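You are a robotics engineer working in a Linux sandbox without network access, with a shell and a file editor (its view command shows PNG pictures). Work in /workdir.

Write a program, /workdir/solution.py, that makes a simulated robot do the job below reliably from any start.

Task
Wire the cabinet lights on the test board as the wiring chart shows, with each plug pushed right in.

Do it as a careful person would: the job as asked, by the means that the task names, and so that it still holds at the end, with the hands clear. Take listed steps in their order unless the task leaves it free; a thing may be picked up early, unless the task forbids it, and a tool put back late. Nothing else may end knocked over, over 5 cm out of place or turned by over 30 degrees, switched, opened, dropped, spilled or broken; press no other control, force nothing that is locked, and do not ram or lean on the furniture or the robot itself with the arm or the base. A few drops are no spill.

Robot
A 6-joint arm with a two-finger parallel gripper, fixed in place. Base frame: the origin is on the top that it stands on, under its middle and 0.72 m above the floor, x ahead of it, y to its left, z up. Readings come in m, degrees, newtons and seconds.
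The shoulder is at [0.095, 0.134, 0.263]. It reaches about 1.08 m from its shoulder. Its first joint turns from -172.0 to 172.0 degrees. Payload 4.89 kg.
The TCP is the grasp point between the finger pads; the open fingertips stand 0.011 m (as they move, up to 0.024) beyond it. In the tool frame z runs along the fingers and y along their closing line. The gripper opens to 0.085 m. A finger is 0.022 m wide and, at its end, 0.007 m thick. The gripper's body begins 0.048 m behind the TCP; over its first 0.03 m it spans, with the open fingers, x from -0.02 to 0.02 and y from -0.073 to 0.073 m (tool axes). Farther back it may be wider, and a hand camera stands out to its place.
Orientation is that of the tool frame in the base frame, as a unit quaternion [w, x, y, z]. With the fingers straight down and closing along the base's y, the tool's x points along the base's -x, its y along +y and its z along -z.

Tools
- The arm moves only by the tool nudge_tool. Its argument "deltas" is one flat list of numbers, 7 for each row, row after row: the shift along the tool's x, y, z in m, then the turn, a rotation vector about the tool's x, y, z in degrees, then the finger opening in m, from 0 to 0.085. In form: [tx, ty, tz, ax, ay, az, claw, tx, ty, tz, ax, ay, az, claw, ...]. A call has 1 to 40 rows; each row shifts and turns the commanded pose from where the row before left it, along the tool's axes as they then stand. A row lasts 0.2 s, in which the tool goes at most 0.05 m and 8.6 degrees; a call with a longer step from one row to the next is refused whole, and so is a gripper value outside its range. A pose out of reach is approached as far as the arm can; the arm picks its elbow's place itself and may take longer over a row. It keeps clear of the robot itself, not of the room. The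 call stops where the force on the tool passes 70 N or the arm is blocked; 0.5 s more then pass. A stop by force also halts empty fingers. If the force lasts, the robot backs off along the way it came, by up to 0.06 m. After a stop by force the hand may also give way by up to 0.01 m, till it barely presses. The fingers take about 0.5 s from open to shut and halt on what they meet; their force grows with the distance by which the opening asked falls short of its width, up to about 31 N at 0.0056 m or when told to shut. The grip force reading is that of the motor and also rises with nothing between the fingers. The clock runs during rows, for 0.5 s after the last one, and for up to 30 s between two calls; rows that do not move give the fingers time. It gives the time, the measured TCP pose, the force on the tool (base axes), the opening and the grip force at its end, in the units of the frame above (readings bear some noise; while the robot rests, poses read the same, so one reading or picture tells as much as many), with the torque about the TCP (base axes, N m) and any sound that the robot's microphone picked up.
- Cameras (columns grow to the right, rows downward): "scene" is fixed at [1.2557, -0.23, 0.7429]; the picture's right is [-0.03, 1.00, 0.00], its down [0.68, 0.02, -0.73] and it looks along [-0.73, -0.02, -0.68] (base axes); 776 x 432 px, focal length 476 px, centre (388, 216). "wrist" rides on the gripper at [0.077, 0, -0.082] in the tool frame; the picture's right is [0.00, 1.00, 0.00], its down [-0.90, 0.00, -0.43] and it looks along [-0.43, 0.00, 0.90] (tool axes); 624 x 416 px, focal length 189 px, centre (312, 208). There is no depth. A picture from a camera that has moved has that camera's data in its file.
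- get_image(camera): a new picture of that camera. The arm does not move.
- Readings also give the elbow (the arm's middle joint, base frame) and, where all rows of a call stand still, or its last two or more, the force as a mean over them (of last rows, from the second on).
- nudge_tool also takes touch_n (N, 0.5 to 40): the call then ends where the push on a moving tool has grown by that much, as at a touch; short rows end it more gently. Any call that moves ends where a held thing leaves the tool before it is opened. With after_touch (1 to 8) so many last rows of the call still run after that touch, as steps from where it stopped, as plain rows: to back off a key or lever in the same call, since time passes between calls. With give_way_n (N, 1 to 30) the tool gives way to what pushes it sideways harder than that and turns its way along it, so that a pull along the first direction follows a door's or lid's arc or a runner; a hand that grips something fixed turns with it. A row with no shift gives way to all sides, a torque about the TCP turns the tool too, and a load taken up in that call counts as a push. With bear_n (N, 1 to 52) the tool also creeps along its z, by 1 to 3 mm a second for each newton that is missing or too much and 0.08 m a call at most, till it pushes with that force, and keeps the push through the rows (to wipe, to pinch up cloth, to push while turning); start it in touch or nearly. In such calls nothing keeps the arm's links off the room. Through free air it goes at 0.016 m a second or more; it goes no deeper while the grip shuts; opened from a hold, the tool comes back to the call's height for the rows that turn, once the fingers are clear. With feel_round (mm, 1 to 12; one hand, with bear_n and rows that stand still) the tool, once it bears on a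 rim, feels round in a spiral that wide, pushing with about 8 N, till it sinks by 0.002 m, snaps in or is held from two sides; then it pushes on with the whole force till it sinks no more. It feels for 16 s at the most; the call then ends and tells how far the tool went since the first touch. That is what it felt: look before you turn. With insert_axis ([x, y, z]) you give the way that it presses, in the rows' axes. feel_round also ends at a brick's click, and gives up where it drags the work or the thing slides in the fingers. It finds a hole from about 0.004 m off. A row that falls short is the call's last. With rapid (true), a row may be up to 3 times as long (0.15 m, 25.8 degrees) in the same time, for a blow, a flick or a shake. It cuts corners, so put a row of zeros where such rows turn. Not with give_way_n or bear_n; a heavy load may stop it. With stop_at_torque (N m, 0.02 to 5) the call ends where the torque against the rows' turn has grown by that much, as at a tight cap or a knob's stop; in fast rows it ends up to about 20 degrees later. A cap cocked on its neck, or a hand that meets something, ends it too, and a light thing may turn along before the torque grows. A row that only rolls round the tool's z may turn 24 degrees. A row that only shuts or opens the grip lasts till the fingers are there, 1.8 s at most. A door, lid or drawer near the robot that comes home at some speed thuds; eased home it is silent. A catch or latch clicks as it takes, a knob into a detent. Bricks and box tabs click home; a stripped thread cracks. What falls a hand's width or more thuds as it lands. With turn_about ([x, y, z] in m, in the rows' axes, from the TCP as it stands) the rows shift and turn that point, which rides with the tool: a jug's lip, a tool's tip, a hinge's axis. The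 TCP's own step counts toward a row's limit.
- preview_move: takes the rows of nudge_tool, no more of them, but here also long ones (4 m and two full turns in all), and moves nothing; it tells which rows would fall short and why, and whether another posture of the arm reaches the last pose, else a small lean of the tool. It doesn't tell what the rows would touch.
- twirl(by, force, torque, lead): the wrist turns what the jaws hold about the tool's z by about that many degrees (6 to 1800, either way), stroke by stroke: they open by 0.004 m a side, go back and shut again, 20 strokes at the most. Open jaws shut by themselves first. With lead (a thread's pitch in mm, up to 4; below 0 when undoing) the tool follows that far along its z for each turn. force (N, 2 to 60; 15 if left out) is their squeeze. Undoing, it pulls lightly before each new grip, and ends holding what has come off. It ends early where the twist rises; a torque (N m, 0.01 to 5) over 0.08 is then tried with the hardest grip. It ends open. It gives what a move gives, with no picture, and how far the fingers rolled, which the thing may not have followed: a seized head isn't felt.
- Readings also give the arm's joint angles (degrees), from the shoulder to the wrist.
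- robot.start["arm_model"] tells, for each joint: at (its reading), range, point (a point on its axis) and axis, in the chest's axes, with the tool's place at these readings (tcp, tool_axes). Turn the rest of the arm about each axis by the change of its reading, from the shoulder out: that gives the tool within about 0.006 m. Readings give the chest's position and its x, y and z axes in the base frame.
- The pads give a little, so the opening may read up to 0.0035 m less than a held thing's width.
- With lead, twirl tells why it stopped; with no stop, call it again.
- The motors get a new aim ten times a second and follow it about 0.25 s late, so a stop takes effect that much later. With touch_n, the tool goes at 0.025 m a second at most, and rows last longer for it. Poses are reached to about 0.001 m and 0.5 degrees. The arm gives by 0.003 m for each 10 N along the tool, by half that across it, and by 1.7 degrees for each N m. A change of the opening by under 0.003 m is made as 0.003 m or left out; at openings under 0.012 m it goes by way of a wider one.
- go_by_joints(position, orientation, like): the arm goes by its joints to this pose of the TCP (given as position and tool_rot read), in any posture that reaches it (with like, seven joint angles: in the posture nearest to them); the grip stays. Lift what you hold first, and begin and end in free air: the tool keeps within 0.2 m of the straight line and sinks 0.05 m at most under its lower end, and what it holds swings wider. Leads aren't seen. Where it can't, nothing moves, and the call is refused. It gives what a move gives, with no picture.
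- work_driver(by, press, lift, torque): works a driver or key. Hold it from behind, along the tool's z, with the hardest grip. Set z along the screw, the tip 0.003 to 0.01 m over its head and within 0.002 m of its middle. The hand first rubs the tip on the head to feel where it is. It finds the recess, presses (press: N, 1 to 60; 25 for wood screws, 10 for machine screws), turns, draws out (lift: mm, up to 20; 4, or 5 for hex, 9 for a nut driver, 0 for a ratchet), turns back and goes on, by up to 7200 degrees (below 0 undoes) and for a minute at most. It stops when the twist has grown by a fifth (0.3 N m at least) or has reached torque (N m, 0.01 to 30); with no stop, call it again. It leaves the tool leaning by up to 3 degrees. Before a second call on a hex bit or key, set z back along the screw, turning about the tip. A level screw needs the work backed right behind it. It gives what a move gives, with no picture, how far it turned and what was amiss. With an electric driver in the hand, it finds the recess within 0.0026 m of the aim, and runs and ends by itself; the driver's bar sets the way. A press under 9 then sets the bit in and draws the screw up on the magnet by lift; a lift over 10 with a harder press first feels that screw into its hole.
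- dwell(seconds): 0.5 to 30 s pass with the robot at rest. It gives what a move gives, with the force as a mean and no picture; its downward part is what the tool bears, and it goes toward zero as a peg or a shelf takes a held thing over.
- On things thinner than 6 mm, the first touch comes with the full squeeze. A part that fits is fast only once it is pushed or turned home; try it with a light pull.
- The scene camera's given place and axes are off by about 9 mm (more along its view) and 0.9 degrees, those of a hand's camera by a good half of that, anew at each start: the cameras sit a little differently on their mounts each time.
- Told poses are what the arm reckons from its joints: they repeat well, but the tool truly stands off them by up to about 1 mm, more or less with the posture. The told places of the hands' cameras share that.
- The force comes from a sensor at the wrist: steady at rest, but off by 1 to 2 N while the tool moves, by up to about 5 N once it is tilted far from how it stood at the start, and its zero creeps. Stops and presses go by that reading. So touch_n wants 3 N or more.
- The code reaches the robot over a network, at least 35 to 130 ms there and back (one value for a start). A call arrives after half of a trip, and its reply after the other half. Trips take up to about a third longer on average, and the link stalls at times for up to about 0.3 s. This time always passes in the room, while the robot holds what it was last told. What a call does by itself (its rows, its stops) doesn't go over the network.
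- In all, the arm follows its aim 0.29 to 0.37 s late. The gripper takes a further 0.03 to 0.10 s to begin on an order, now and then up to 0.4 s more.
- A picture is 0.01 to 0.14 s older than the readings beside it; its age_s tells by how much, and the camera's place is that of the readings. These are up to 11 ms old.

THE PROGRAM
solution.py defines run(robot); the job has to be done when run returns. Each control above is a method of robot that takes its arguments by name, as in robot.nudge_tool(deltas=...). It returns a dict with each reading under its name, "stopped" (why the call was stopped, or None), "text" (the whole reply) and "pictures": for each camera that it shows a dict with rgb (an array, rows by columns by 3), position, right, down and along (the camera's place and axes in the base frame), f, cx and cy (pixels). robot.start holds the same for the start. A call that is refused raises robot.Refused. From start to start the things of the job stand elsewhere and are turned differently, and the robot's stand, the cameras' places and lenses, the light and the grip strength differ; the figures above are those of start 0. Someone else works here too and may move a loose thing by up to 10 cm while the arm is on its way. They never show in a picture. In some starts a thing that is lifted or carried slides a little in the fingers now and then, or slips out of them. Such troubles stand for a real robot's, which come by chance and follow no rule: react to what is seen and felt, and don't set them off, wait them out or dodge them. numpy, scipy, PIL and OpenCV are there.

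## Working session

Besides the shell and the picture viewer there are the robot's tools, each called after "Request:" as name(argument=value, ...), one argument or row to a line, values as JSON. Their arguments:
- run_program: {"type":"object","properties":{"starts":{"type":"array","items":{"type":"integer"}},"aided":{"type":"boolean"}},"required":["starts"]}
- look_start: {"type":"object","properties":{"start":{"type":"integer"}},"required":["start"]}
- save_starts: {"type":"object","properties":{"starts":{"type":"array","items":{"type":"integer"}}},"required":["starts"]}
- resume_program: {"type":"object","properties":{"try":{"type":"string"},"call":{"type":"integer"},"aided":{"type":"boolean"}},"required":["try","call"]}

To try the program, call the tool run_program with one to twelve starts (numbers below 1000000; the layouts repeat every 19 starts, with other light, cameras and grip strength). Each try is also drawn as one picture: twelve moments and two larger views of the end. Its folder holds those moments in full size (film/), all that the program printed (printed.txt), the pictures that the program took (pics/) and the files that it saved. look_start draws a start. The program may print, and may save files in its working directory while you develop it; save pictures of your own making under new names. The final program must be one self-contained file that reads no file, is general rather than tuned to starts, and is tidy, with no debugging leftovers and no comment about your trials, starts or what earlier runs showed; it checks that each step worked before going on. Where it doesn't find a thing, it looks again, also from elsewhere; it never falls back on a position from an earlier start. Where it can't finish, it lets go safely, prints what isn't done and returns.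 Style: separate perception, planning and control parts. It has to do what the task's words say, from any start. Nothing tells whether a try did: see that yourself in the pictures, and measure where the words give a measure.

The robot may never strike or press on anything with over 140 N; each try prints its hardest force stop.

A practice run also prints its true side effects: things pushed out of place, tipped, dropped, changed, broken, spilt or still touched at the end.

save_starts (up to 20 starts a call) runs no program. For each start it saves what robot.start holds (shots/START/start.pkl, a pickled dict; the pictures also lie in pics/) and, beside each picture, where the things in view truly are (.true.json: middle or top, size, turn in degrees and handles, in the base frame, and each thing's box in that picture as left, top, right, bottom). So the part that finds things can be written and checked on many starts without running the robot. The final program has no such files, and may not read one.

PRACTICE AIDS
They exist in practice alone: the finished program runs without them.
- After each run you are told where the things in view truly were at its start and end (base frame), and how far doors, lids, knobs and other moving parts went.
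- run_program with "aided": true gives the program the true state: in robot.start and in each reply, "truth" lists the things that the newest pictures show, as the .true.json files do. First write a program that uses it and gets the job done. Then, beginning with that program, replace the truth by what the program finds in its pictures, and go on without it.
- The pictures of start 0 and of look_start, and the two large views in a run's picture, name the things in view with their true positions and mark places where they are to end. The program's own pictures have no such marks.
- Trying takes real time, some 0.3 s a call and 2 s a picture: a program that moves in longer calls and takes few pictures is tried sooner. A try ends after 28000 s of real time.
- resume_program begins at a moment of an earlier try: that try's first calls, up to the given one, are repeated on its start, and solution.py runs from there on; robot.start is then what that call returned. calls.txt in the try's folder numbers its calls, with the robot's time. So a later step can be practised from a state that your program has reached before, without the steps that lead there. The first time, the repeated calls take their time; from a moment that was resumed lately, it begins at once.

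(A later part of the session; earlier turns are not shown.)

View /workdir/runs/023_start84/film.png

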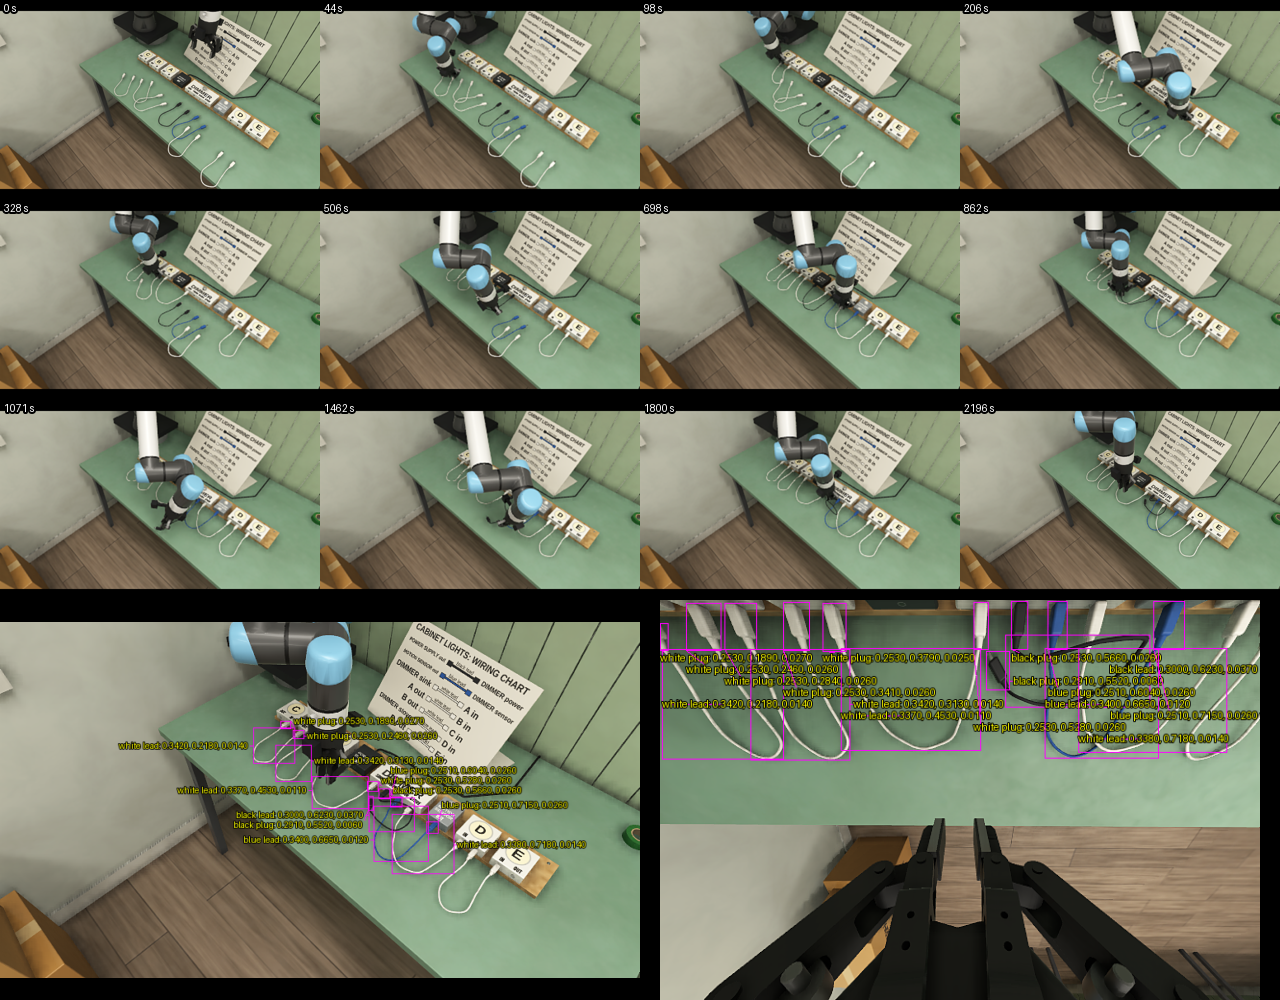

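```bash
cd /workdir; sed -n '580,720p' runs/023_start84/dbg.txt | cut -c1-215 | sed 's/| blu DIMMER sensor-MOTION.*UNPAIRED/.. UNPAIRED/; s/| blu.*//'
```

```text
  mv t731.8 [44.2, -18.9, 76.5] ylr -0.0 20.0 -0.1 off [-0.1, 0.1, -0.1] F [0.9, -0.0, 0.9] w 0.0209  
  pic 91 wrist
gap DIMMER power 0.05
FAULT blind
  mv t735.2 [171.6, -399.6, 182.5] ylr -0.2 -0.1 0.0 off [-0.4, 0.4, -0.5] F [0.6, 0.6, 0.4] w 0.0209  
  pic 92 wrist
bench 13 blu DIMMER sensor-MOTION SENSOR out 6/74 | whi C in-B out 9/71 | whi D out-E in 6/74 | whi DIMMER sink-A in 10/70 | whi A out-B in 8/72 | whi D in-DIMMER stove 9/71 UNPAIRED ['blackPOWER SUPPLY out']
  mv t738.9 [171.4, -169.5, 182.4] ylr -0.2 -0.1 0.0 off [-0.6, 0.5, -0.6] F [1.2, -0.4, 0.5] w 0.0209  
  pic 93 wrist
bench 13 blu DIMMER sensor-MOTION SENSOR out 7/73 | whi C in-B out 6/74 | whi D out-E in 6/74 | whi DIMMER sink-A in 11/69 | whi A out-B in 4/76 | whi D in-DIMMER stove 9/71 UNPAIRED ['blackPOWER SUPPLY out']
  mv t743.2 [171.3, 79.8, 183.4] ylr -0.2 -0.1 0.0 off [-0.7, -0.2, 0.4] F [1.0, -0.6, 0.5] w 0.0209  
  pic 94 wrist
bench 13 blu DIMMER sensor-MOTION SENSOR out 6/74 | whi C in-B out 6/74 | whi D out-E in 7/73 | whi DIMMER sink-A in 8/72 | whi A out-B in 4/76 | whi D in-DIMMER stove 10/70 UNPAIRED ['blackPOWER SUPPLY out']
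  mv t747.2 [142.3, 254.1, 189.4] ylr 0.3 0.2 0.1 off [-0.6, -0.4, -0.2] F [2.0, -0.6, 0.5] w 0.0209  
  pic 95 wrist
bench 13 blu DIMMER sensor-MOTION SENSOR out 4/76 | whi C in-B out 6/74 | whi D out-E in 5/75 | whi DIMMER sink-A in 8/72 | whi A out-B in 4/76 | whi D in-DIMMER stove 9/71 UNPAIRED ['blackPOWER SUPPLY out']
  mv t750.2 [171.5, 179.5, 183.2] ylr 0.3 0.2 0.1 off [-0.5, -0.5, 0.2] F [1.1, 0.5, 0.5] w 0.0209  
  pic 96 wrist
bench 13 blu DIMMER sensor-MOTION SENSOR out 6/74 | whi C in-B out 6/74 | whi D out-E in 5/75 | whi DIMMER sink-A in 8/72 | whi A out-B in 4/76 | whi D in-DIMMER stove 10/70 UNPAIRED ['blackPOWER SUPPLY out']
  mv t754.1 [171.8, -100.2, 183.0] ylr -0.2 0.2 -0.1 off [-0.2, -0.2, 0.0] F [1.0, 0.2, 0.0] w 0.0209  
  pic 97 wrist
bench 13 blu DIMMER sensor-MOTION SENSOR out 6/74 | whi C in-B out 6/74 | whi D out-E in 5/75 | whi DIMMER sink-A in 9/71 | whi A out-B in 5/75 | whi D in-DIMMER stove 7/73 UNPAIRED ['blackPOWER SUPPLY out']
  mv t758.6 [171.8, -350.2, 182.5] ylr -0.2 0.2 -0.2 off [-0.2, -0.2, -0.5] F [1.1, 0.4, -0.1] w 0.0209  
  pic 98 wrist
bench 13 blu DIMMER sensor-MOTION SENSOR out 6/74 | whi C in-B out 4/76 | whi D out-E in 5/75 | whi DIMMER sink-A in 8/72 | whi A out-B in 6/74 | whi D in-DIMMER stove 7/73 UNPAIRED ['blackPOWER SUPPLY out']
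  mv t761.9 [172.0, -300.2, 182.8] ylr 0.3 -0.2 0.2 off [0.0, -0.2, -0.2] F [1.7, -0.0, 0.6] w 0.0209  
  pic 99 wrist
bench 13 blu DIMMER sensor-MOTION SENSOR out 6/74 | whi C in-B out 5/75 | whi D out-E in 5/75 | whi DIMMER sink-A in 8/72 | whi A out-B in 6/74 | whi D in-DIMMER stove 7/73 UNPAIRED ['blackPOWER SUPPLY out']
  mv t767.1 [171.5, -30.0, 183.5] ylr 0.3 -0.2 0.2 off [-0.5, 0.0, 0.5] F [0.9, -0.4, 0.2] w 0.0209  
  pic 100 wrist
bench 13 blu DIMMER sensor-MOTION SENSOR out 7/73 | whi C in-B out 5/75 | whi D out-E in 5/75 | whi DIMMER sink-A in 10/70 | whi A out-B in 6/74 | whi D in-DIMMER stove 8/72 UNPAIRED ['blackPOWER SUPPLY out']
  mv t770.8 [172.4, 239.7, 182.8] ylr -0.2 -0.1 0.1 off [0.4, -0.3, -0.2] F [0.9, 0.2, 0.0] w 0.0209  
  pic 101 wrist
bench 13 blu DIMMER sensor-MOTION SENSOR out 6/74 | whi C in-B out 5/75 | whi D out-E in 5/75 | whi DIMMER sink-A in 10/70 | whi A out-B in 6/74 | whi D in-DIMMER stove 10/70 UNPAIRED ['blackPOWER SUPPLY out']
tug Hand(place=array([ 0.12287294, -0.12294655,  0.024     ]), yaw=np.float32(0.67418456), lean=(0.0), roll=(0.0)) [-0.03906081 -0.03121302]
  mv t775.6 [122.5, -123.1, 74.8] ylr 38.6 -0.1 0.2 off [-0.3, -0.2, 0.8] F [0.9, -0.7, -0.2] w 0.016  
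  mv t778.1 [122.3, -122.7, 36.0] ylr 38.6 -0.1 0.3 off [-0.5, 0.2, -0.0] F [1.7, -0.0, 0.6] w 0.016  
  mv t779.9 [122.7, -122.6, 26.3] ylr 38.6 -0.1 0.2 off [-0.1, 0.3, 4.3] F [0.6, -0.2, 1.6] w 0.016 stopped in row 5: the force on the tool changed by as much as was asked; the commanded pose now lies on the row's l
  mv t780.8 [122.8, -122.4, 27.2] ylr 38.6 -0.1 0.2 off [0.1, 0.2, -0.1] F [1.5, -0.0, 0.6] w 0.016  
  mv t782.0 [122.6, -122.2, 27.3] ylr 38.6 0.1 -0.1 off [-0.1, 0.3, 0.0] F [0.4, 0.1, 0.7] w 0.002  
  mv t785.1 [83.6, -153.8, 28.6] ylr 38.6 0.1 -0.1 off [-0.1, -0.0, -0.7] F [1.5, 0.5, -0.1] w 0.002  
  mv t786.2 [83.6, -153.8, 28.6] ylr 38.6 0.1 -0.1 off [-0.1, -0.0, -0.4] F [1.2, 0.3, 0.1] w 0.0212  
  mv t787.2 [84.2, -153.1, 69.2] ylr 38.6 0.0 -0.1 off [0.5, 0.8, 0.2] F [1.4, 0.1, -0.6] w 0.0212  
  mv t789.9 [172.2, -400.4, 184.2] ylr -0.0 -0.1 -0.2 off [0.2, -0.4, 1.2] F [1.0, 0.5, 0.1] w 0.0212  
  pic 102 wrist
bench 13 blu DIMMER sensor-MOTION SENSOR out 6/74 | whi C in-B out 6/74 | whi D out-E in 5/75 | whi DIMMER sink-A in 8/72 | whi A out-B in 8/72 | whi D in-DIMMER stove 10/70 UNPAIRED ['blackPOWER SUPPLY out']
  mv t793.5 [172.1, -169.2, 182.7] ylr -0.0 -0.1 -0.2 off [0.1, 0.8, -0.3] F [1.2, -0.4, -0.1] w 0.0212  
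  pic 103 wrist
bench 13 blu DIMMER sensor-MOTION SENSOR out 6/74 | whi C in-B out 4/76 | whi D out-E in 5/75 | whi DIMMER sink-A in 11/69 | whi A out-B in 4/76 | whi D in-DIMMER stove 10/70 UNPAIRED ['blackPOWER SUPPLY out']
  mv t797.9 [171.9, 80.6, 182.4] ylr -0.0 0.0 -0.2 off [-0.1, 0.6, -0.6] F [1.4, 0.1, 0.0] w 0.0212  
  pic 104 wrist
bench 13 blu DIMMER sensor-MOTION SENSOR out 6/74 | whi C in-B out 4/76 | whi D out-E in 5/75 | whi DIMMER sink-A in 9/71 | whi A out-B in 4/76 | whi D in-DIMMER stove 9/71 UNPAIRED ['blackPOWER SUPPLY out']
  mv t801.7 [142.3, 254.7, 189.4] ylr -0.0 0.2 -0.1 off [-0.6, 0.2, -0.2] F [1.3, -0.2, 0.1] w 0.0212  
  pic 105 wrist
bench 13 blu DIMMER sensor-MOTION SENSOR out 5/75 | whi C in-B out 4/76 | whi D out-E in 5/75 | whi DIMMER sink-A in 9/71 | whi A out-B in 4/76 | whi D in-DIMMER stove 8/72 UNPAIRED ['blackPOWER SUPPLY out']
  mv t804.6 [172.0, 179.7, 183.2] ylr -0.0 0.1 0.0 off [-0.0, -0.3, 0.2] F [0.8, 0.3, -0.5] w 0.0212  
  pic 106 wrist
bench 13 blu DIMMER sensor-MOTION SENSOR out 6/74 | whi C in-B out 4/76 | whi D out-E in 6/74 | whi DIMMER sink-A in 9/71 | whi A out-B in 4/76 | whi D in-DIMMER stove 11/69 UNPAIRED ['blackPOWER SUPPLY out']
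  mv t809.7 [172.2, -99.7, 182.7] ylr -0.0 0.1 -0.1 off [0.2, 0.3, -0.3] F [0.7, 0.4, 0.4] w 0.0212  
  pic 107 wrist
bench 13 blu DIMMER sensor-MOTION SENSOR out 6/74 | whi C in-B out 4/76 | whi D out-E in 6/74 | whi DIMMER sink-A in 10/70 | whi A out-B in 5/75 | whi D in-DIMMER stove 7/73 UNPAIRED ['blackPOWER SUPPLY out']
  mv t813.6 [172.7, -350.3, 182.5] ylr -0.0 0.1 -0.1 off [0.7, -0.3, -0.5] F [0.8, -0.1, 0.1] w 0.0212  
  pic 108 wrist
bench 13 blu DIMMER sensor-MOTION SENSOR out 6/74 | whi C in-B out 4/76 | whi D out-E in 6/74 | whi DIMMER sink-A in 8/72 | whi A out-B in 6/74 | whi D in-DIMMER stove 7/73 UNPAIRED ['blackPOWER SUPPLY out']
tug Hand(place=array([ 0.10459106, -0.14421652,  0.024     ]), yaw=np.float32(0.6831813), lean=(0.0), roll=(0.0)) [-0.03877842 -0.03156318]
  mv t817.6 [105.1, -143.3, 74.1] ylr 39.1 0.1 0.0 off [0.5, 0.9, 0.1] F [1.6, -1.1, 0.2] w 0.016  
  mv t820.1 [104.8, -143.7, 36.3] ylr 39.1 0.1 0.0 off [0.2, 0.5, 0.3] F [1.1, 0.2, 0.3] w 0.016  
  mv t822.0 [104.6, -143.7, 24.6] ylr 39.1 0.1 0.0 off [0.0, 0.5, 2.6] F [0.6, -0.3, 0.8] w 0.016 stopped in row 5: the force on the tool changed by as much as was asked; the commanded pose now lies on the row's lin
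  mv t822.9 [104.7, -143.8, 25.4] ylr 39.1 0.1 0.0 off [0.1, -0.1, -0.2] F [1.2, -0.2, -0.2] w 0.016  
  mv t824.1 [104.6, -143.8, 25.4] ylr 39.1 -0.4 0.1 off [-0.0, -0.1, -0.1] F [0.8, 0.1, -0.3] w 0.0016  
  mv t827.2 [67.0, -175.6, 27.6] ylr 39.1 -0.4 0.1 off [1.1, -0.3, 0.1] F [1.3, 0.3, -0.2] w 0.0016  
  mv t828.4 [66.9, -175.7, 27.5] ylr 39.1 -0.4 0.1 off [0.6, -0.3, -0.1] F [1.0, -0.0, -0.5] w 0.0209  
  mv t829.3 [66.1, -175.6, 66.7] ylr 39.1 -0.3 0.1 off [-0.2, -0.1, -0.9] F [1.3, 1.2, -2.4] w 0.0209  
  mv t831.8 [172.1, -300.4, 183.4] ylr 0.3 -0.1 -0.0 off [0.1, -0.4, 0.4] F [1.0, 0.8, -0.5] w 0.0209  
  pic 109 wrist
bench 13 blu DIMMER sensor-MOTION SENSOR out 6/74 | whi C in-B out 5/75 | whi D out-E in 6/74 | whi DIMMER sink-A in 8/72 | whi A out-B in 5/75 | whi D in-DIMMER stove 7/73 UNPAIRED ['blackPOWER SUPPLY out']
  mv t836.2 [172.3, -29.4, 183.3] ylr 0.3 -0.1 -0.0 off [0.3, 0.6, 0.3] F [1.1, -0.3, -0.1] w 0.0209  
  pic 110 wrist
bench 13 blu DIMMER sensor-MOTION SENSOR out 9/71 | whi C in-B out 5/75 | whi D out-E in 6/74 | whi DIMMER sink-A in 13/67 | whi A out-B in 5/75 | whi D in-DIMMER stove 8/72 UNPAIRED ['blackPOWER SUPPLY out']
  mv t840.0 [171.9, 240.8, 182.6] ylr -0.2 0.0 0.0 off [-0.1, 0.8, -0.4] F [0.1, -0.3, 0.0] w 0.0209  
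  pic 111 wrist
bench 13 blu DIMMER sensor-MOTION SENSOR out 6/74 | whi C in-B out 5/75 | whi D out-E in 5/75 | whi DIMMER sink-A in 13/67 | whi A out-B in 5/75 | whi D in-DIMMER stove 9/71 UNPAIRED ['blackPOWER SUPPLY out']
  mv t842.7 [143.2, 254.2, 190.3] ylr -0.2 -0.1 0.0 off [0.3, -0.3, 0.7] F [1.0, -0.0, -0.2] w 0.0209  
  pic 112 wrist
bench 13 blu DIMMER sensor-MOTION SENSOR out 6/74 | whi C in-B out 5/75 | whi D out-E in 5/75 | whi DIMMER sink-A in 13/67 | whi A out-B in 5/75 | whi D in-DIMMER stove 6/74 UNPAIRED ['blackPOWER SUPPLY out']
  mv t845.9 [172.1, 79.9, 183.0] ylr -0.2 -0.1 0.0 off [0.1, -0.1, 0.0] F [0.5, -0.1, 0.0] w 0.0209  
  pic 113 wrist
bench 13 blu DIMMER sensor-MOTION SENSOR out 5/75 | whi C in-B out 5/75 | whi D out-E in 5/75 | whi DIMMER sink-A in 8/72 | whi A out-B in 5/75 | whi D in-DIMMER stove 10/70 UNPAIRED ['blackPOWER SUPPLY out']
  mv t849.7 [172.0, -170.2, 182.9] ylr -0.2 -0.1 0.0 off [0.0, -0.2, -0.1] F [1.4, 0.6, 0.0] w 0.0209  
  pic 114 wrist
bench 13 blu DIMMER sensor-MOTION SENSOR out 5/75 | whi C in-B out 3/77 | whi D out-E in 5/75 | whi DIMMER sink-A in 16/64 | whi A out-B in 4/76 | whi D in-DIMMER stove 10/70 UNPAIRED ['blackPOWER SUPPLY out']
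  mv t853.9 [172.5, -400.3, 182.3] ylr 0.3 0.2 0.2 off [0.5, -0.3, -0.7] F [1.6, 0.7, 0.3] w 0.0209  
  pic 115 wrist
bench 13 blu DIMMER sensor-MOTION SENSOR out 5/75 | whi C in-B out 6/74 | whi D out-E in 5/75 | whi DIMMER sink-A in 13/67 | whi A out-B in 7/73 | whi D in-DIMMER stove 10/70 UNPAIRED ['blackPOWER SUPPLY out']
tug Hand(place=array([ 0.10826966, -0.15732792,  0.024     ]), yaw=np.float32(0.6609852), lean=(0.0), roll=(0.0)) [-0.03946939 -0.03069474]
  mv t858.0 [108.4, -156.8, 74.6] ylr 37.9 0.3 -0.0 off [0.1, 0.5, 0.6] F [0.9, 0.4, 0.1] w 0.0157  
  mv t860.5 [107.9, -157.3, 36.4] ylr 37.8 0.3 -0.0 off [-0.4, 0.0, 0.4] F [0.7, 0.1, 0.4] w 0.0157  
  mv t862.4 [107.9, -157.3, 24.6] ylr 37.8 0.3 -0.0 off [-0.4, 0.0, 2.6] F [1.6, -0.1, 0.9] w 0.0157 stopped in row 5: the force on the tool changed by as much as was asked; the commanded pose now lies on the row's 
  mv t863.3 [107.9, -157.3, 25.5] ylr 37.8 0.3 -0.0 off [0.0, 0.0, -0.1] F [1.4, -0.4, 0.1] w 0.0157  
  mv t864.5 [107.8, -157.3, 25.5] ylr 37.8 -0.3 0.1 off [-0.1, 0.0, -0.1] F [1.1, 0.9, 0.4] w 0.002  
  mv t867.6 [69.3, -188.1, 27.5] ylr 37.8 -0.3 0.1 off [0.8, -0.1, -0.1] F [1.5, 1.0, -0.4] w 0.002  
  mv t868.7 [69.3, -188.1, 27.5] ylr 37.8 -0.3 0.1 off [0.5, -0.0, -0.0] F [1.4, 0.6, -0.5] w 0.0209  
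  mv t869.7 [68.9, -187.7, 66.9] ylr 37.8 -0.3 0.0 off [0.1, 0.3, -0.6] F [1.1, 2.4, -2.1] w 0.0212  
  mv t872.0 [66.2, -185.1, 106.6] ylr 35.1 -0.6 -0.9 off [-105.8, 164.9, -76.4] F [-1.3, 12.5, -23.6] w 0.0265 stopped in row 4: the force on the tool passed its limit at 111 N (the readings are from after the stop)
  mv t874.5 [65.8, -186.1, 103.2] ylr 0.9 0.3 -0.3 off [-106.2, 163.9, -79.8] F [-1.1, 5.8, -10.1] w 0.022 stopped in row 7: the force on the tool changed by as much as was asked; the commanded pose now lies on the 
  pic 116 wrist
bench 14 bla POWER SUPPLY out-(17,-4) 29/51 
  mv t878.3 [99.2, -147.8, 134.0] ylr 1.5 2.4 -2.1 off [-72.8, -47.8, -49.0] F [-7.2, 2.4, -11.8] w 0.0216 stopped in row 5: the force on the tool passed its limit at 89 N (the readings are from after the stop); the
  mv t879.9 [98.8, -146.0, 131.3] ylr 0.3 0.9 -0.5 off [-73.2, -46.0, -51.7] F [-4.3, 0.5, -5.7] w 0.0216 stopped in row 3: the force on the tool changed by as much as was asked; the commanded pose now lies on the r
  pic 117 wrist
bench 13 blu DIMMER sensor-MOTION SENSOR out 5/75 | whi C in-B out 5/75 | whi D out-E in 5/75 | whi DIMMER sink-A in 15/65 | whi A out-B in 2/78 | whi D in-DIMMER stove 8/72 UNPAIRED ['blackPOWER SUPPLY out']
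  mv t884.7 [173.9, 179.8, 187.9] ylr -0.4 -0.5 0.1 off [1.9, -0.2, 4.9] F [1.6, 0.2, 0.0] w 0.0216  {'heard': 'pop'}
  mv t889.3 [172.4, 180.0, 183.0] ylr 0.2 -0.0 0.5 off [0.4, 0.0, 0.0] F [1.4, -0.0, -0.3] w 0.0216  
  pic 118 wrist
bench 13 blu DIMMER sensor-MOTION SENSOR out 7/73 | whi C in-B out 5/75 | whi D out-E in 6/74 | whi DIMMER sink-A in 15/65 | whi A out-B in 2/78 | whi D in-DIMMER stove 8/72 UNPAIRED ['blackPOWER SUPPLY out']
  mv t892.8 [172.5, 240.3, 183.3] ylr 0.2 0.0 -0.1 off [0.5, 0.3, 0.3] F [0.9, 0.4, 0.1] w 0.0216  
  pic 119 wrist
bench 13 blu DIMMER sensor-MOTION SENSOR out 6/74 | whi C in-B out 5/75 | whi D out-E in 4/76 | whi DIMMER sink-A in 15/65 | whi A out-B in 2/78 | whi D in-DIMMER stove 9/71 UNPAIRED ['blackPOWER SUPPLY out']
  mv t896.7 [172.2, -30.1, 183.0] ylr 0.2 -0.1 -0.1 off [0.2, -0.1, 0.0] F [1.1, 0.7, 0.1] w 0.0216  
  pic 120 wrist
bench 14 bla POWER SUPPLY out-(96,-106) 80/0 
  mv t900.6 [172.0, -299.6, 182.4] ylr 0.2 -0.1 -0.1 off [0.0, 0.4, -0.6] F [0.9, 0.9, 0.1] w 0.0216  
  pic 121 wrist
bench 14 bla POWER SUPPLY out-(94,-108) 80/0 
MOVE 3.0 black [ 0.094 -0.108  0.006] 7 DIMMER power
  mv t904.4 [191.1, -145.4, 73.1] ylr 7.3 19.8 0.1 off [0.0, 0.2, 0.0] F [1.9, 0.3, 1.1] w 0.0212  
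  pic 122 wrist
  mv t906.8 [177.6, -46.6, 73.2] ylr 7.4 20.2 0.3 off [-0.4, -0.2, 0.1] F [1.3, 0.3, 1.0] w 0.0212  
  pic 123 wrist
close [([97.2, -106.0, 6.0], (-0.3), (0.0), (0.159), ((5.0), (0.2)))]
crowd cord across False [8. 0.]
tug Hand(place=array([ 0.13910344, -0.07281665,  0.024     ]), yaw=np.float32(0.9835432), lean=(0.0), roll=(0.0)) [0.02216306 0.03329863]
  mv t912.1 [139.5, -73.1, 73.9] ylr 56.4 0.2 0.1 off [0.4, -0.3, -0.1] F [1.3, -0.0, 0.9] w 0.0164  
  mv t914.6 [139.7, -72.9, 36.4] ylr 56.4 0.1 0.1 off [0.6, -0.1, 0.4] F [1.2, 0.2, 0.4] w 0.0164  
  mv t916.3 [139.9, -72.7, 28.0] ylr 56.4 0.3 0.0 off [0.8, 0.1, 6.0] F [1.0, -0.0, 2.3] w 0.0164 stopped in row 5: the force on the tool changed by as much as was asked; the commanded pose now lies on the row's lin
  mv t917.2 [139.9, -72.8, 28.3] ylr 56.4 0.2 0.1 off [-0.0, -0.1, -0.7] F [1.3, 0.5, 1.6] w 0.0164  
  mv t918.3 [139.9, -72.8, 28.5] ylr 56.4 0.2 0.1 off [-0.0, -0.1, -0.2] F [1.3, 0.3, 1.1] w 0.0  
  mv t921.1 [161.1, -39.4, 30.7] ylr 56.4 0.2 0.1 off [-0.9, 0.1, -0.0] F [1.3, -0.3, -0.5] w 0.0  
  mv t922.2 [161.2, -39.5, 30.6] ylr 56.4 -0.3 -0.0 off [-0.5, -0.0, -0.1] F [1.2, -0.3, -0.6] w 0.0209  
  mv t923.2 [160.9, -39.9, 69.7] ylr 56.4 -0.1 -0.1 off [-0.9, -0.5, -1.0] F [1.0, 0.4, -0.7] w 0.0209  
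  mv t926.1 [171.6, -77.5, 182.7] ylr -0.2 -0.2 0.3 off [-0.4, -0.5, -0.3] F [1.1, 1.0, -0.3] w 0.0209  
```

```bash
cd /workdir; wc -l src/*; cat mk.sh; cat w/fault.sh
```

```text
  133 src/a_head.py
  220 src/b_board.py
  385 src/c_leads.py
  245 src/d_plan.py
  132 src/e_arm.py
  178 src/f_skills.py
  239 src/g_job.py
   30 src/x_exp.py
   40 src/x_fault.py
   28 src/x_survey.py
   21 src/z_dbg.py
 1651 total
#!/bin/bash
./build.sh $1 src/a_head.py src/b_board.py src/c_leads.py src/d_plan.py src/e_arm.py src/f_skills.py src/g_job.py
#!/bin/bash
cd /workdir; ./mk.sh dbg; sed "s/__FAULTS__/$1/" src/x_fault.py >> solution.py; python3 -m py_compile solution.py
```

```bash
cd /workdir; cat src/a_head.py src/d_plan.py
```

```text
"""Wire the cabinet lights on the test board as the wiring chart shows.

Parts: job data, perception, planning, control, and the job itself.
Unless noted, places are in the board frame: its origin is on the table under the middle
of the dimmer's front face, x points out of the sockets, y along the board, z up.
"""
import itertools
from collections import Counter
from dataclasses import dataclass, replace
from functools import cached_property
from typing import Optional

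import cv2
import numpy as np
from scipy import ndimage
from scipy.optimize import least_squares, linear_sum_assignment
from scipy.spatial import cKDTree
from scipy.spatial.distance import cdist
from scipy.spatial.transform import Rotation

# ======================================================================================
# Job data
# ======================================================================================

CHART = (
    ("black", "POWER SUPPLY out", "DIMMER power"),
    ("blue", "MOTION SENSOR out", "DIMMER sensor"),
    ("white", "DIMMER sink", "A in"),
    ("white", "A out", "B in"),
    ("white", "B out", "C in"),
    ("white", "DIMMER stove", "D in"),
    ("white", "D out", "E in"),
)
PARTNER = {a: b for _, *ends in CHART for a, b in (ends, ends[::-1])}
SOCKET_COLOUR = {socket: colour for colour, *ends in CHART for socket in ends}
LEAD_COUNT = Counter(colour for colour, _, _ in CHART)
SOCKET_Y = {
    "C in": -0.396, "B out": -0.339, "B in": -0.301, "A out": -0.244, "A in": -0.206,
    "POWER SUPPLY out": -0.135, "DIMMER sink": -0.057, "DIMMER power": -0.019,
    "DIMMER sensor": 0.019, "DIMMER stove": 0.057, "MOTION SENSOR out": 0.130,
    "D in": 0.201, "D out": 0.239, "E in": 0.296,
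}
SOCKET_Z = 0.026
# Middle, width and brightness of each module's top: C, B, A, supply, dimmer, sensor, D, E.
MODULES = ((-0.415, 0.076, 0.9), (-0.320, 0.076, 0.9), (-0.225, 0.076, 0.9),
           (-0.135, 0.070, 0.2), (0.0, 0.164, 0.9), (0.130, 0.058, 0.55),
           (0.220, 0.076, 0.9), (0.315, 0.076, 0.9))
MODULE_BACK, MODULE_FRONT, MODULE_TOP = -0.078, -0.002, 0.040
BOARD_BACK, BOARD_ENDS = -0.112, (-0.465, 0.385)

PLUG_HALF_WIDTH, PLUG_HALF_LENGTH, RELIEF_LENGTH = 0.006, 0.013, 0.010
PIN_LENGTH = {"white": 0.010, "black": 0.010, "blue": 0.014}
PIN_RADIUS = {"white": 0.00275, "black": 0.00275, "blue": 0.00175}
# How far from the socket a seated plug's body is seen to end, and the leeway on that.
SEATED_SHOULDER = {"white": 0.0243, "black": 0.0238, "blue": 0.0238}
SEATED_TOLERANCE = 0.0008
CORD_RADIUS, CORD_LENGTH, CORD_PULL = 0.0018, 0.288, 7.0
PLUG_OUTLINE = ((-0.013, -0.007), (-0.013, 0.007), (0.013, 0.007), (0.013, -0.007))
UNPAIRED = 40.0

FINGER_REACH, FINGER_HALF_WIDTH, FINGER_THICKNESS = 0.024, 0.011, 0.007
OPENING = 0.021
CAMERA_ON_HAND = np.array([0.077, 0.0, -0.082])
CAMERA_AXES = np.array([(0.0, 1.0, 0.0), (-0.90, 0.0, -0.43), (-0.43, 0.0, 0.90)]).T

UP = np.array([0.0, 0.0, 1.0])


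def turn_z(angle):
    return Rotation.from_rotvec(angle * UP).as_matrix()


def heading(angle):
    """Level unit vector(s) at the given angle(s)."""
    return np.stack([np.cos(angle), np.sin(angle)], -1)


def wrap(angle):
    return (angle + np.pi) % (2 * np.pi) - np.pi


@dataclass
class Frame:
    """Where the board frame lies in the robot's base frame."""
    x: float = 0.0
    y: float = 0.0
    yaw: float = 0.0

    def to_base(self, point, axes):
        turn = turn_z(self.yaw)
        return turn @ point + (self.x, self.y, 0.0), turn @ axes

    def from_base(self, point, axes):
        turn = turn_z(-self.yaw)
        return turn @ (np.asarray(point) - (self.x, self.y, 0.0)), turn @ axes


@dataclass
class Hand:
    """A pose of the TCP. The camera's side of the hand faces away from yaw; lean tips the
    fingers from straight down toward the camera's side, roll tips them sideways."""
    place: np.ndarray
    yaw: float = 0.0
    lean: float = 0.0
    roll: float = 0.0

    def __post_init__(self):
        self.place = np.array(self.place, float)

    @property
    def axes(self):
        return Rotation.from_euler("ZXY", (self.yaw, self.roll, np.pi + self.lean)).as_matrix()

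    @classmethod
    def from_axes(cls, place, axes):
        yaw, roll, lean = Rotation.from_matrix(axes).as_euler("ZXY")
        return cls(place, yaw, wrap(lean - np.pi), roll)

    def shifted(self, x=0.0, y=0.0, z=0.0):
        return replace(self, place=self.place + (x, y, z))

    def stepped(self, x=0.0, y=0.0, z=0.0):
        """Shifted along the tool's own axes."""
        return self.shifted(*self.axes @ (x, y, z))

    def at_height(self, z):
        return self.shifted(z=z - self.place[2])

    def backed_up(self, z):
        """Drawn back along the fingers till it is at least this high."""
        return self.stepped(z=max(z - self.place[2], 0.0) / self.axes[2, 2])




# ======================================================================================
# Planning
# ======================================================================================

CARRY_HEIGHT, TRAVEL_HEIGHT, HALF_BASELINE = 0.042, 0.145, 0.05
USUAL_LEAN, FIRM_LEAN = np.radians([20, 8])


def leans_and_rolls(best_lean):
    """The ways to tip the hand, from the best one to those that only serve to reach."""
    ways = [(lean, 0) for lean in (0, 8, 20, 30, 38)]
    ways += [(lean, side * roll) for roll in (7, 13, 19, 25) for lean in (15, 0) for side in (1, -1)]
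    return sorted(np.radians(ways), key=lambda way: abs(way[0] - best_lean) + 10 * abs(way[1]))


class Linkage:
    """The arm's build, which tells what a pose in the base frame asks of it."""

    def __init__(self, start):
        model = start["arm_model"]
        points, axes = np.array(model["point"]), np.array(model["axis"])
        self.shoulder = points[0] + start["chest position"]
        self.side_offset = (points[5] - points[0]) @ axes[1]
        self.wrist_link = (points[5] - points[6]) @ axes[5]
        self.hand_length = (model["tcp"] - points[5]) @ axes[6]
        self.span = np.linalg.norm(np.cross(np.diff(points[2:5], axis=0), axes[1]), axis=1).sum()

    def swing(self, place):
        """The first joint's angle with the wrist at this place."""
        x, y, _ = place - self.shoulder
        return np.arctan2(y, x) - np.arcsin(min(self.side_offset / np.hypot(x, y), 1.0))

    def spare(self, place, axes):
        """How much farther the arm could stretch than it does at this pose."""
        wrist = place - self.hand_length * axes[:, 2]
        across = turn_z(self.swing(wrist))[:, 1]
        link = np.cross(axes[:, 2], across)
        forearm_end = wrist - self.side_offset * across - self.wrist_link * link / np.linalg.norm(link)
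        return self.span - np.linalg.norm(forearm_end - self.shoulder)


@dataclass
class Move:
    """Bring a plug to a socket or, without a socket, back to the table."""
    cost: float
    plug: Plug
    socket: Optional[str]


@dataclass
class Grip:
    """Where the hand takes a plug, and how the plug then sits in it."""
    hand: Hand
    lean: float
    hold: np.ndarray

    @classmethod
    def on(cls, plug, lean, roll, floor):
        """The fingers stay behind the plug's front and above floor."""
        hand = Hand(plug.place, plug.yaw, lean - plug.pitch, roll)
        tip = np.array([0.0055 - PLUG_HALF_LENGTH + FINGER_HALF_WIDTH * np.cos(lean), 0.0,
                        0.0015 - PLUG_HALF_WIDTH + FINGER_HALF_WIDTH * np.sin(lean)])
        hand = hand.stepped(*tip @ Hand(tip, 0.0, lean).axes - (0.0, 0.0, FINGER_REACH))
        slope = hand.axes[2]
        lowest = (hand.place[2] + FINGER_REACH * slope[2]
                  - abs(slope[:2]) @ (FINGER_HALF_WIDTH, OPENING / 2 + FINGER_THICKNESS))
        hand = hand.stepped(z=max(floor - lowest, 0.0) / slope[2])
        rolled_up = PLUG_HALF_WIDTH * (abs(np.sin(roll)) + np.cos(roll) - 1)
        return cls(hand, lean, (plug.place - hand.place) @ hand.axes - (0.0, 0.0, rolled_up))

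    def taken_at(self, hand):
        """The grip as it comes out if the fingers shut at this pose instead."""
        shift = (hand.place - self.hand.place) @ self.hand.axes
        return Grip(hand, self.lean, self.hold - shift * (1, 0, 1))

    def placing(self, place, yaw=0.0):
        """The hand's pose with the plug level and its middle at this place."""
        return Hand(place, yaw, self.lean).stepped(*-self.hold)

    def plug_place(self, hand):
        return hand.stepped(*self.hold).place


def clear_of_board(hand):
    """Whether the open fingers stay in front of the modules at this pose."""
    corners = itertools.product((-FINGER_HALF_WIDTH, FINGER_HALF_WIDTH), (-0.03, 0.03), (-0.025, FINGER_REACH))
    return all(hand.stepped(*corner).place[0] > 0.0 for corner in corners)


def close_views(plug, variant):
    """Pairs of poses before the board for a close look at a plug, the best pair first."""
    along, change = np.arctan(np.tan(plug.yaw)), 0.015 * (variant % 3)
    for yaw, lean in ((along, USUAL_LEAN), (along, 0.0), (along + np.pi, 0.0)):
        hand = Grip.on(replace(plug, yaw=yaw), lean, 0.0, 0.0).hand.stepped(x=change - 0.06, z=-0.07 - change)
        hand = hand.shifted(x=max(0.03 + HALF_BASELINE * abs(np.sin(yaw)) - hand.place[0], 0.0))
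        yield [hand.stepped(y=side * HALF_BASELINE) for side in (-1, 1)]


def shows_whole(hand, plug):
    """Whether the wrist camera would see a plug from its pin to its cord at this pose."""
    points = plug.at(patch((-0.028, 0.036), (0.008, 0.008), 0.016))
    right, down, depth = (((points - hand.place) @ hand.axes - CAMERA_ON_HAND) @ CAMERA_AXES).T
    return past_hand(right / depth, down / depth).all()


def way_to(grip, place):
    """The hand's poses from a grip over the other things and down to a place for the plug."""
    above = grip.placing((*place[:2], CARRY_HEIGHT))
    return [grip.hand.at_height(max(above.place[2], grip.hand.place[2] + 0.012)), above, grip.placing(place)]


def before_socket(socket, gap):
    """The place of a plug's middle with its pin's tip this far before a socket."""
    return Plug.seated(socket, PIN_LENGTH[SOCKET_COLOUR[socket]] + gap).place


def body_points(plug):
    return plug.at(patch((-0.020, 0.020), (0.0, 0.0), 0.004).tolist()
                   + patch((-0.012, 0.012), (0.005, 0.005), 0.004).tolist())[:, :2]


def surroundings(bench, plug, own_stretch=0.04):
    """Points on the other plugs, and on all cords but the stretch next to this plug."""
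    bodies = [body_points(other) for other in bench.plugs if other is not plug]
    cords = [lead.cord for lead in bench.leads if plug not in lead.plugs]
    if lead := bench.lead_of(plug):
        cords.append(lead.seen_from(plug)[1][round(own_stretch / 0.004):])
    return (np.concatenate(part + [np.empty((0, 2))]) for part in (bodies, cords))


def crowding(bench, plug, pose=None):
    """What is in the fingers' way at a plug: "plug", "cord across", "cord beside" or None."""
    def within(points, start, end, half_width):
        along, across = (pose or plug).local(points).T
        return ((along > start) & (along < end) & (abs(across) < half_width)).any()

    bodies, cords = surroundings(bench, plug)
    span = OPENING / 2 + FINGER_THICKNESS
    if within(bodies, -0.011, 0.015, span + 0.001):
        return "plug"
    if within(cords, -0.012, PLUG_HALF_LENGTH + RELIEF_LENGTH + 0.004, PLUG_HALF_WIDTH):
        return "cord across"
    if within(cords, -0.014, 0.018, span + 0.004):
        return "cord beside"
    return None


def hanging_loop(sockets):
    """About the course that a cord takes between two sockets."""
    y, other_y = (SOCKET_Y[socket] for socket in sockets)
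    start, part = 2 * PLUG_HALF_LENGTH + RELIEF_LENGTH, np.linspace(0, 1, 60)[:, None]
    reach = start + (CORD_LENGTH - 0.45 * abs(y - other_y)) / 1.55
    corners = np.array([(start, y), (reach, y), (reach, other_y), (start, other_y)])
    return sum(weight * part ** k * (1 - part) ** (3 - k) * corners[k] for k, weight in enumerate((1, 3, 3, 1)))


def untwisted(lead):
    """A lead's plugs in the order along the board that leaves its cord without a twist."""
    first, second = lead.plugs
    steps = np.diff(lead.cord[::3], axis=0)
    angles = np.unwrap(np.r_[first.yaw, np.arctan2(steps[:, 1], steps[:, 0]), second.yaw + np.pi])
    return (first, second) if angles[-1] - second.yaw > 0 else (second, first)


def missing_links(bench):
    """The rows of the chart for which no lead is seen between the two sockets."""
    wired = [{plug.socket for plug in lead.plugs} for lead in bench.leads]
    return [row for row in CHART if set(row[1:]) not in wired]


def possible_moves(bench):
    """The moves that bring the wiring nearer to the chart, each with how risky it is."""
    hindrance = {"plug": 12.0, "cord across": 9.0, "cord beside": 1.0, None: 0.0}
    seated = bench.seated
    for lead in bench.leads:
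        for plug, other in (lead.plugs, lead.plugs[::-1]):
            goal = PARTNER.get(other.socket)
            if goal and goal not in seated and not plug.socket:
                yield Move(hindrance[crowding(bench, plug)] - 6.0, plug, goal)
            if goal and plug.socket != goal and (plug.socket or goal in seated) and lead.certainty > 20:
                yield Move(20.0, plug if plug.socket else other, None)
    for colour in LEAD_COUNT:
        leads = [lead for lead in bench.leads
                 if all(plug.colour == colour and not plug.socket for plug in lead.plugs)]
        links = [sorted(ends, key=SOCKET_Y.get) for shade, *ends in CHART
                 if shade == colour and not seated.keys() & ends]
        if not leads or not links:
            continue
        apart = np.subtract.outer([sum(plug.place[1] for plug in lead.plugs) for lead in leads],
                                  [sum(map(SOCKET_Y.get, ends)) for ends in links])
        for i, k in zip(*linear_sum_assignment(apart ** 2)):
            lead, sockets = leads[i], links[k]
            loop, plugs = hanging_loop(sockets), untwisted(lead)
            covered = sum(ramp(cdist(loop, body_points(plug)).min(), 0.025, 0.008)
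                          for plug in bench.loose if plug not in plugs)
            for side, plug, other, socket in zip((-1, 1), plugs, plugs[::-1], sockets):
                room = side * (SOCKET_Y[socket] - other.place[1])
                yield Move(hindrance[crowding(bench, plug)] + 0.4 * hindrance[crowding(bench, other)]
                           + 3.0 * covered + 3.0 * ramp(room, 0.06, 0.01) + 4.0 * (lead.certainty < 10),
                           plug, socket)


def free_spot(bench, plug):
    """A place near a plug's own where it can be laid down clear of everything else."""
    spots = level_grid((0.07, 0.2), (plug.place[1] - 0.06, plug.place[1] + 0.06), PLUG_HALF_WIDTH, 0.01)
    spots = spots.reshape(-1, 3)
    others = np.concatenate([*surroundings(bench, plug, 0.15), [(1.0, 0.0)]])
    room = np.minimum(cdist(spots[:, :2], others).min(1), 0.035)
    return spots[(room - 0.1 * np.linalg.norm(spots - plug.place, axis=1)).argmax()]


def out_of_the_way(places):
    """How far places lie outside the part of the table where plugs are easy to take."""
    return np.linalg.norm(places - np.clip(places, (0.05, -0.43), (0.19, 0.32)), axis=-1)


def pinch_on(point, yaw, lean, roll):
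    """The hand's pose with its shut fingertips on the table at a point."""
    return Hand((*point, FINGER_HALF_WIDTH * np.sin(lean)), yaw, lean, roll).stepped(z=-FINGER_REACH)


def plan_tug(bench, plug):
    """A free bit of a plug's cord, its direction, and the way to draw it to free the plug."""
    cord = plug.trace.courses[plug.trace.costs.argmin()]
    others = np.concatenate([*surroundings(bench, plug, 0.15), [(1.0, 0.0)]])
    picks = np.arange(3, 26)
    room = np.minimum(cdist(cord[picks], others).min(1), 0.02)
    room -= 0.1 * out_of_the_way(cord[picks]) + (cord[picks, 0] < 0.035)
    best = picks[(room - 0.0002 * picks).argmax()]
    along = cord[best + 2] - cord[best - 2]
    yaw, turns = np.arctan2(along[1], along[0]), np.radians(np.arange(-180, 180, 30))
    ways = 0.04 * heading(yaw + turns)
    return cord[best], yaw, ways[(abs(turns) + 80 * out_of_the_way(plug.place[:2] + ways)).argmin()]


def plan_haul(plug):
    """Like plan_tug, to draw the unseen far end of a plug's cord out to where it shows."""
    cord = plug.trace.courses[plug.trace.costs.argmin()]
    along = cord[-5] - cord[-9]
    yaw, turns = np.arctan2(along[1], along[0]), np.radians(np.arange(-90, 91, 30))
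    ways = -0.05 * heading(yaw + turns)
    return cord[-7], yaw, ways[(abs(turns) + 80 * out_of_the_way(cord[-7] + ways)).argmin()]
```

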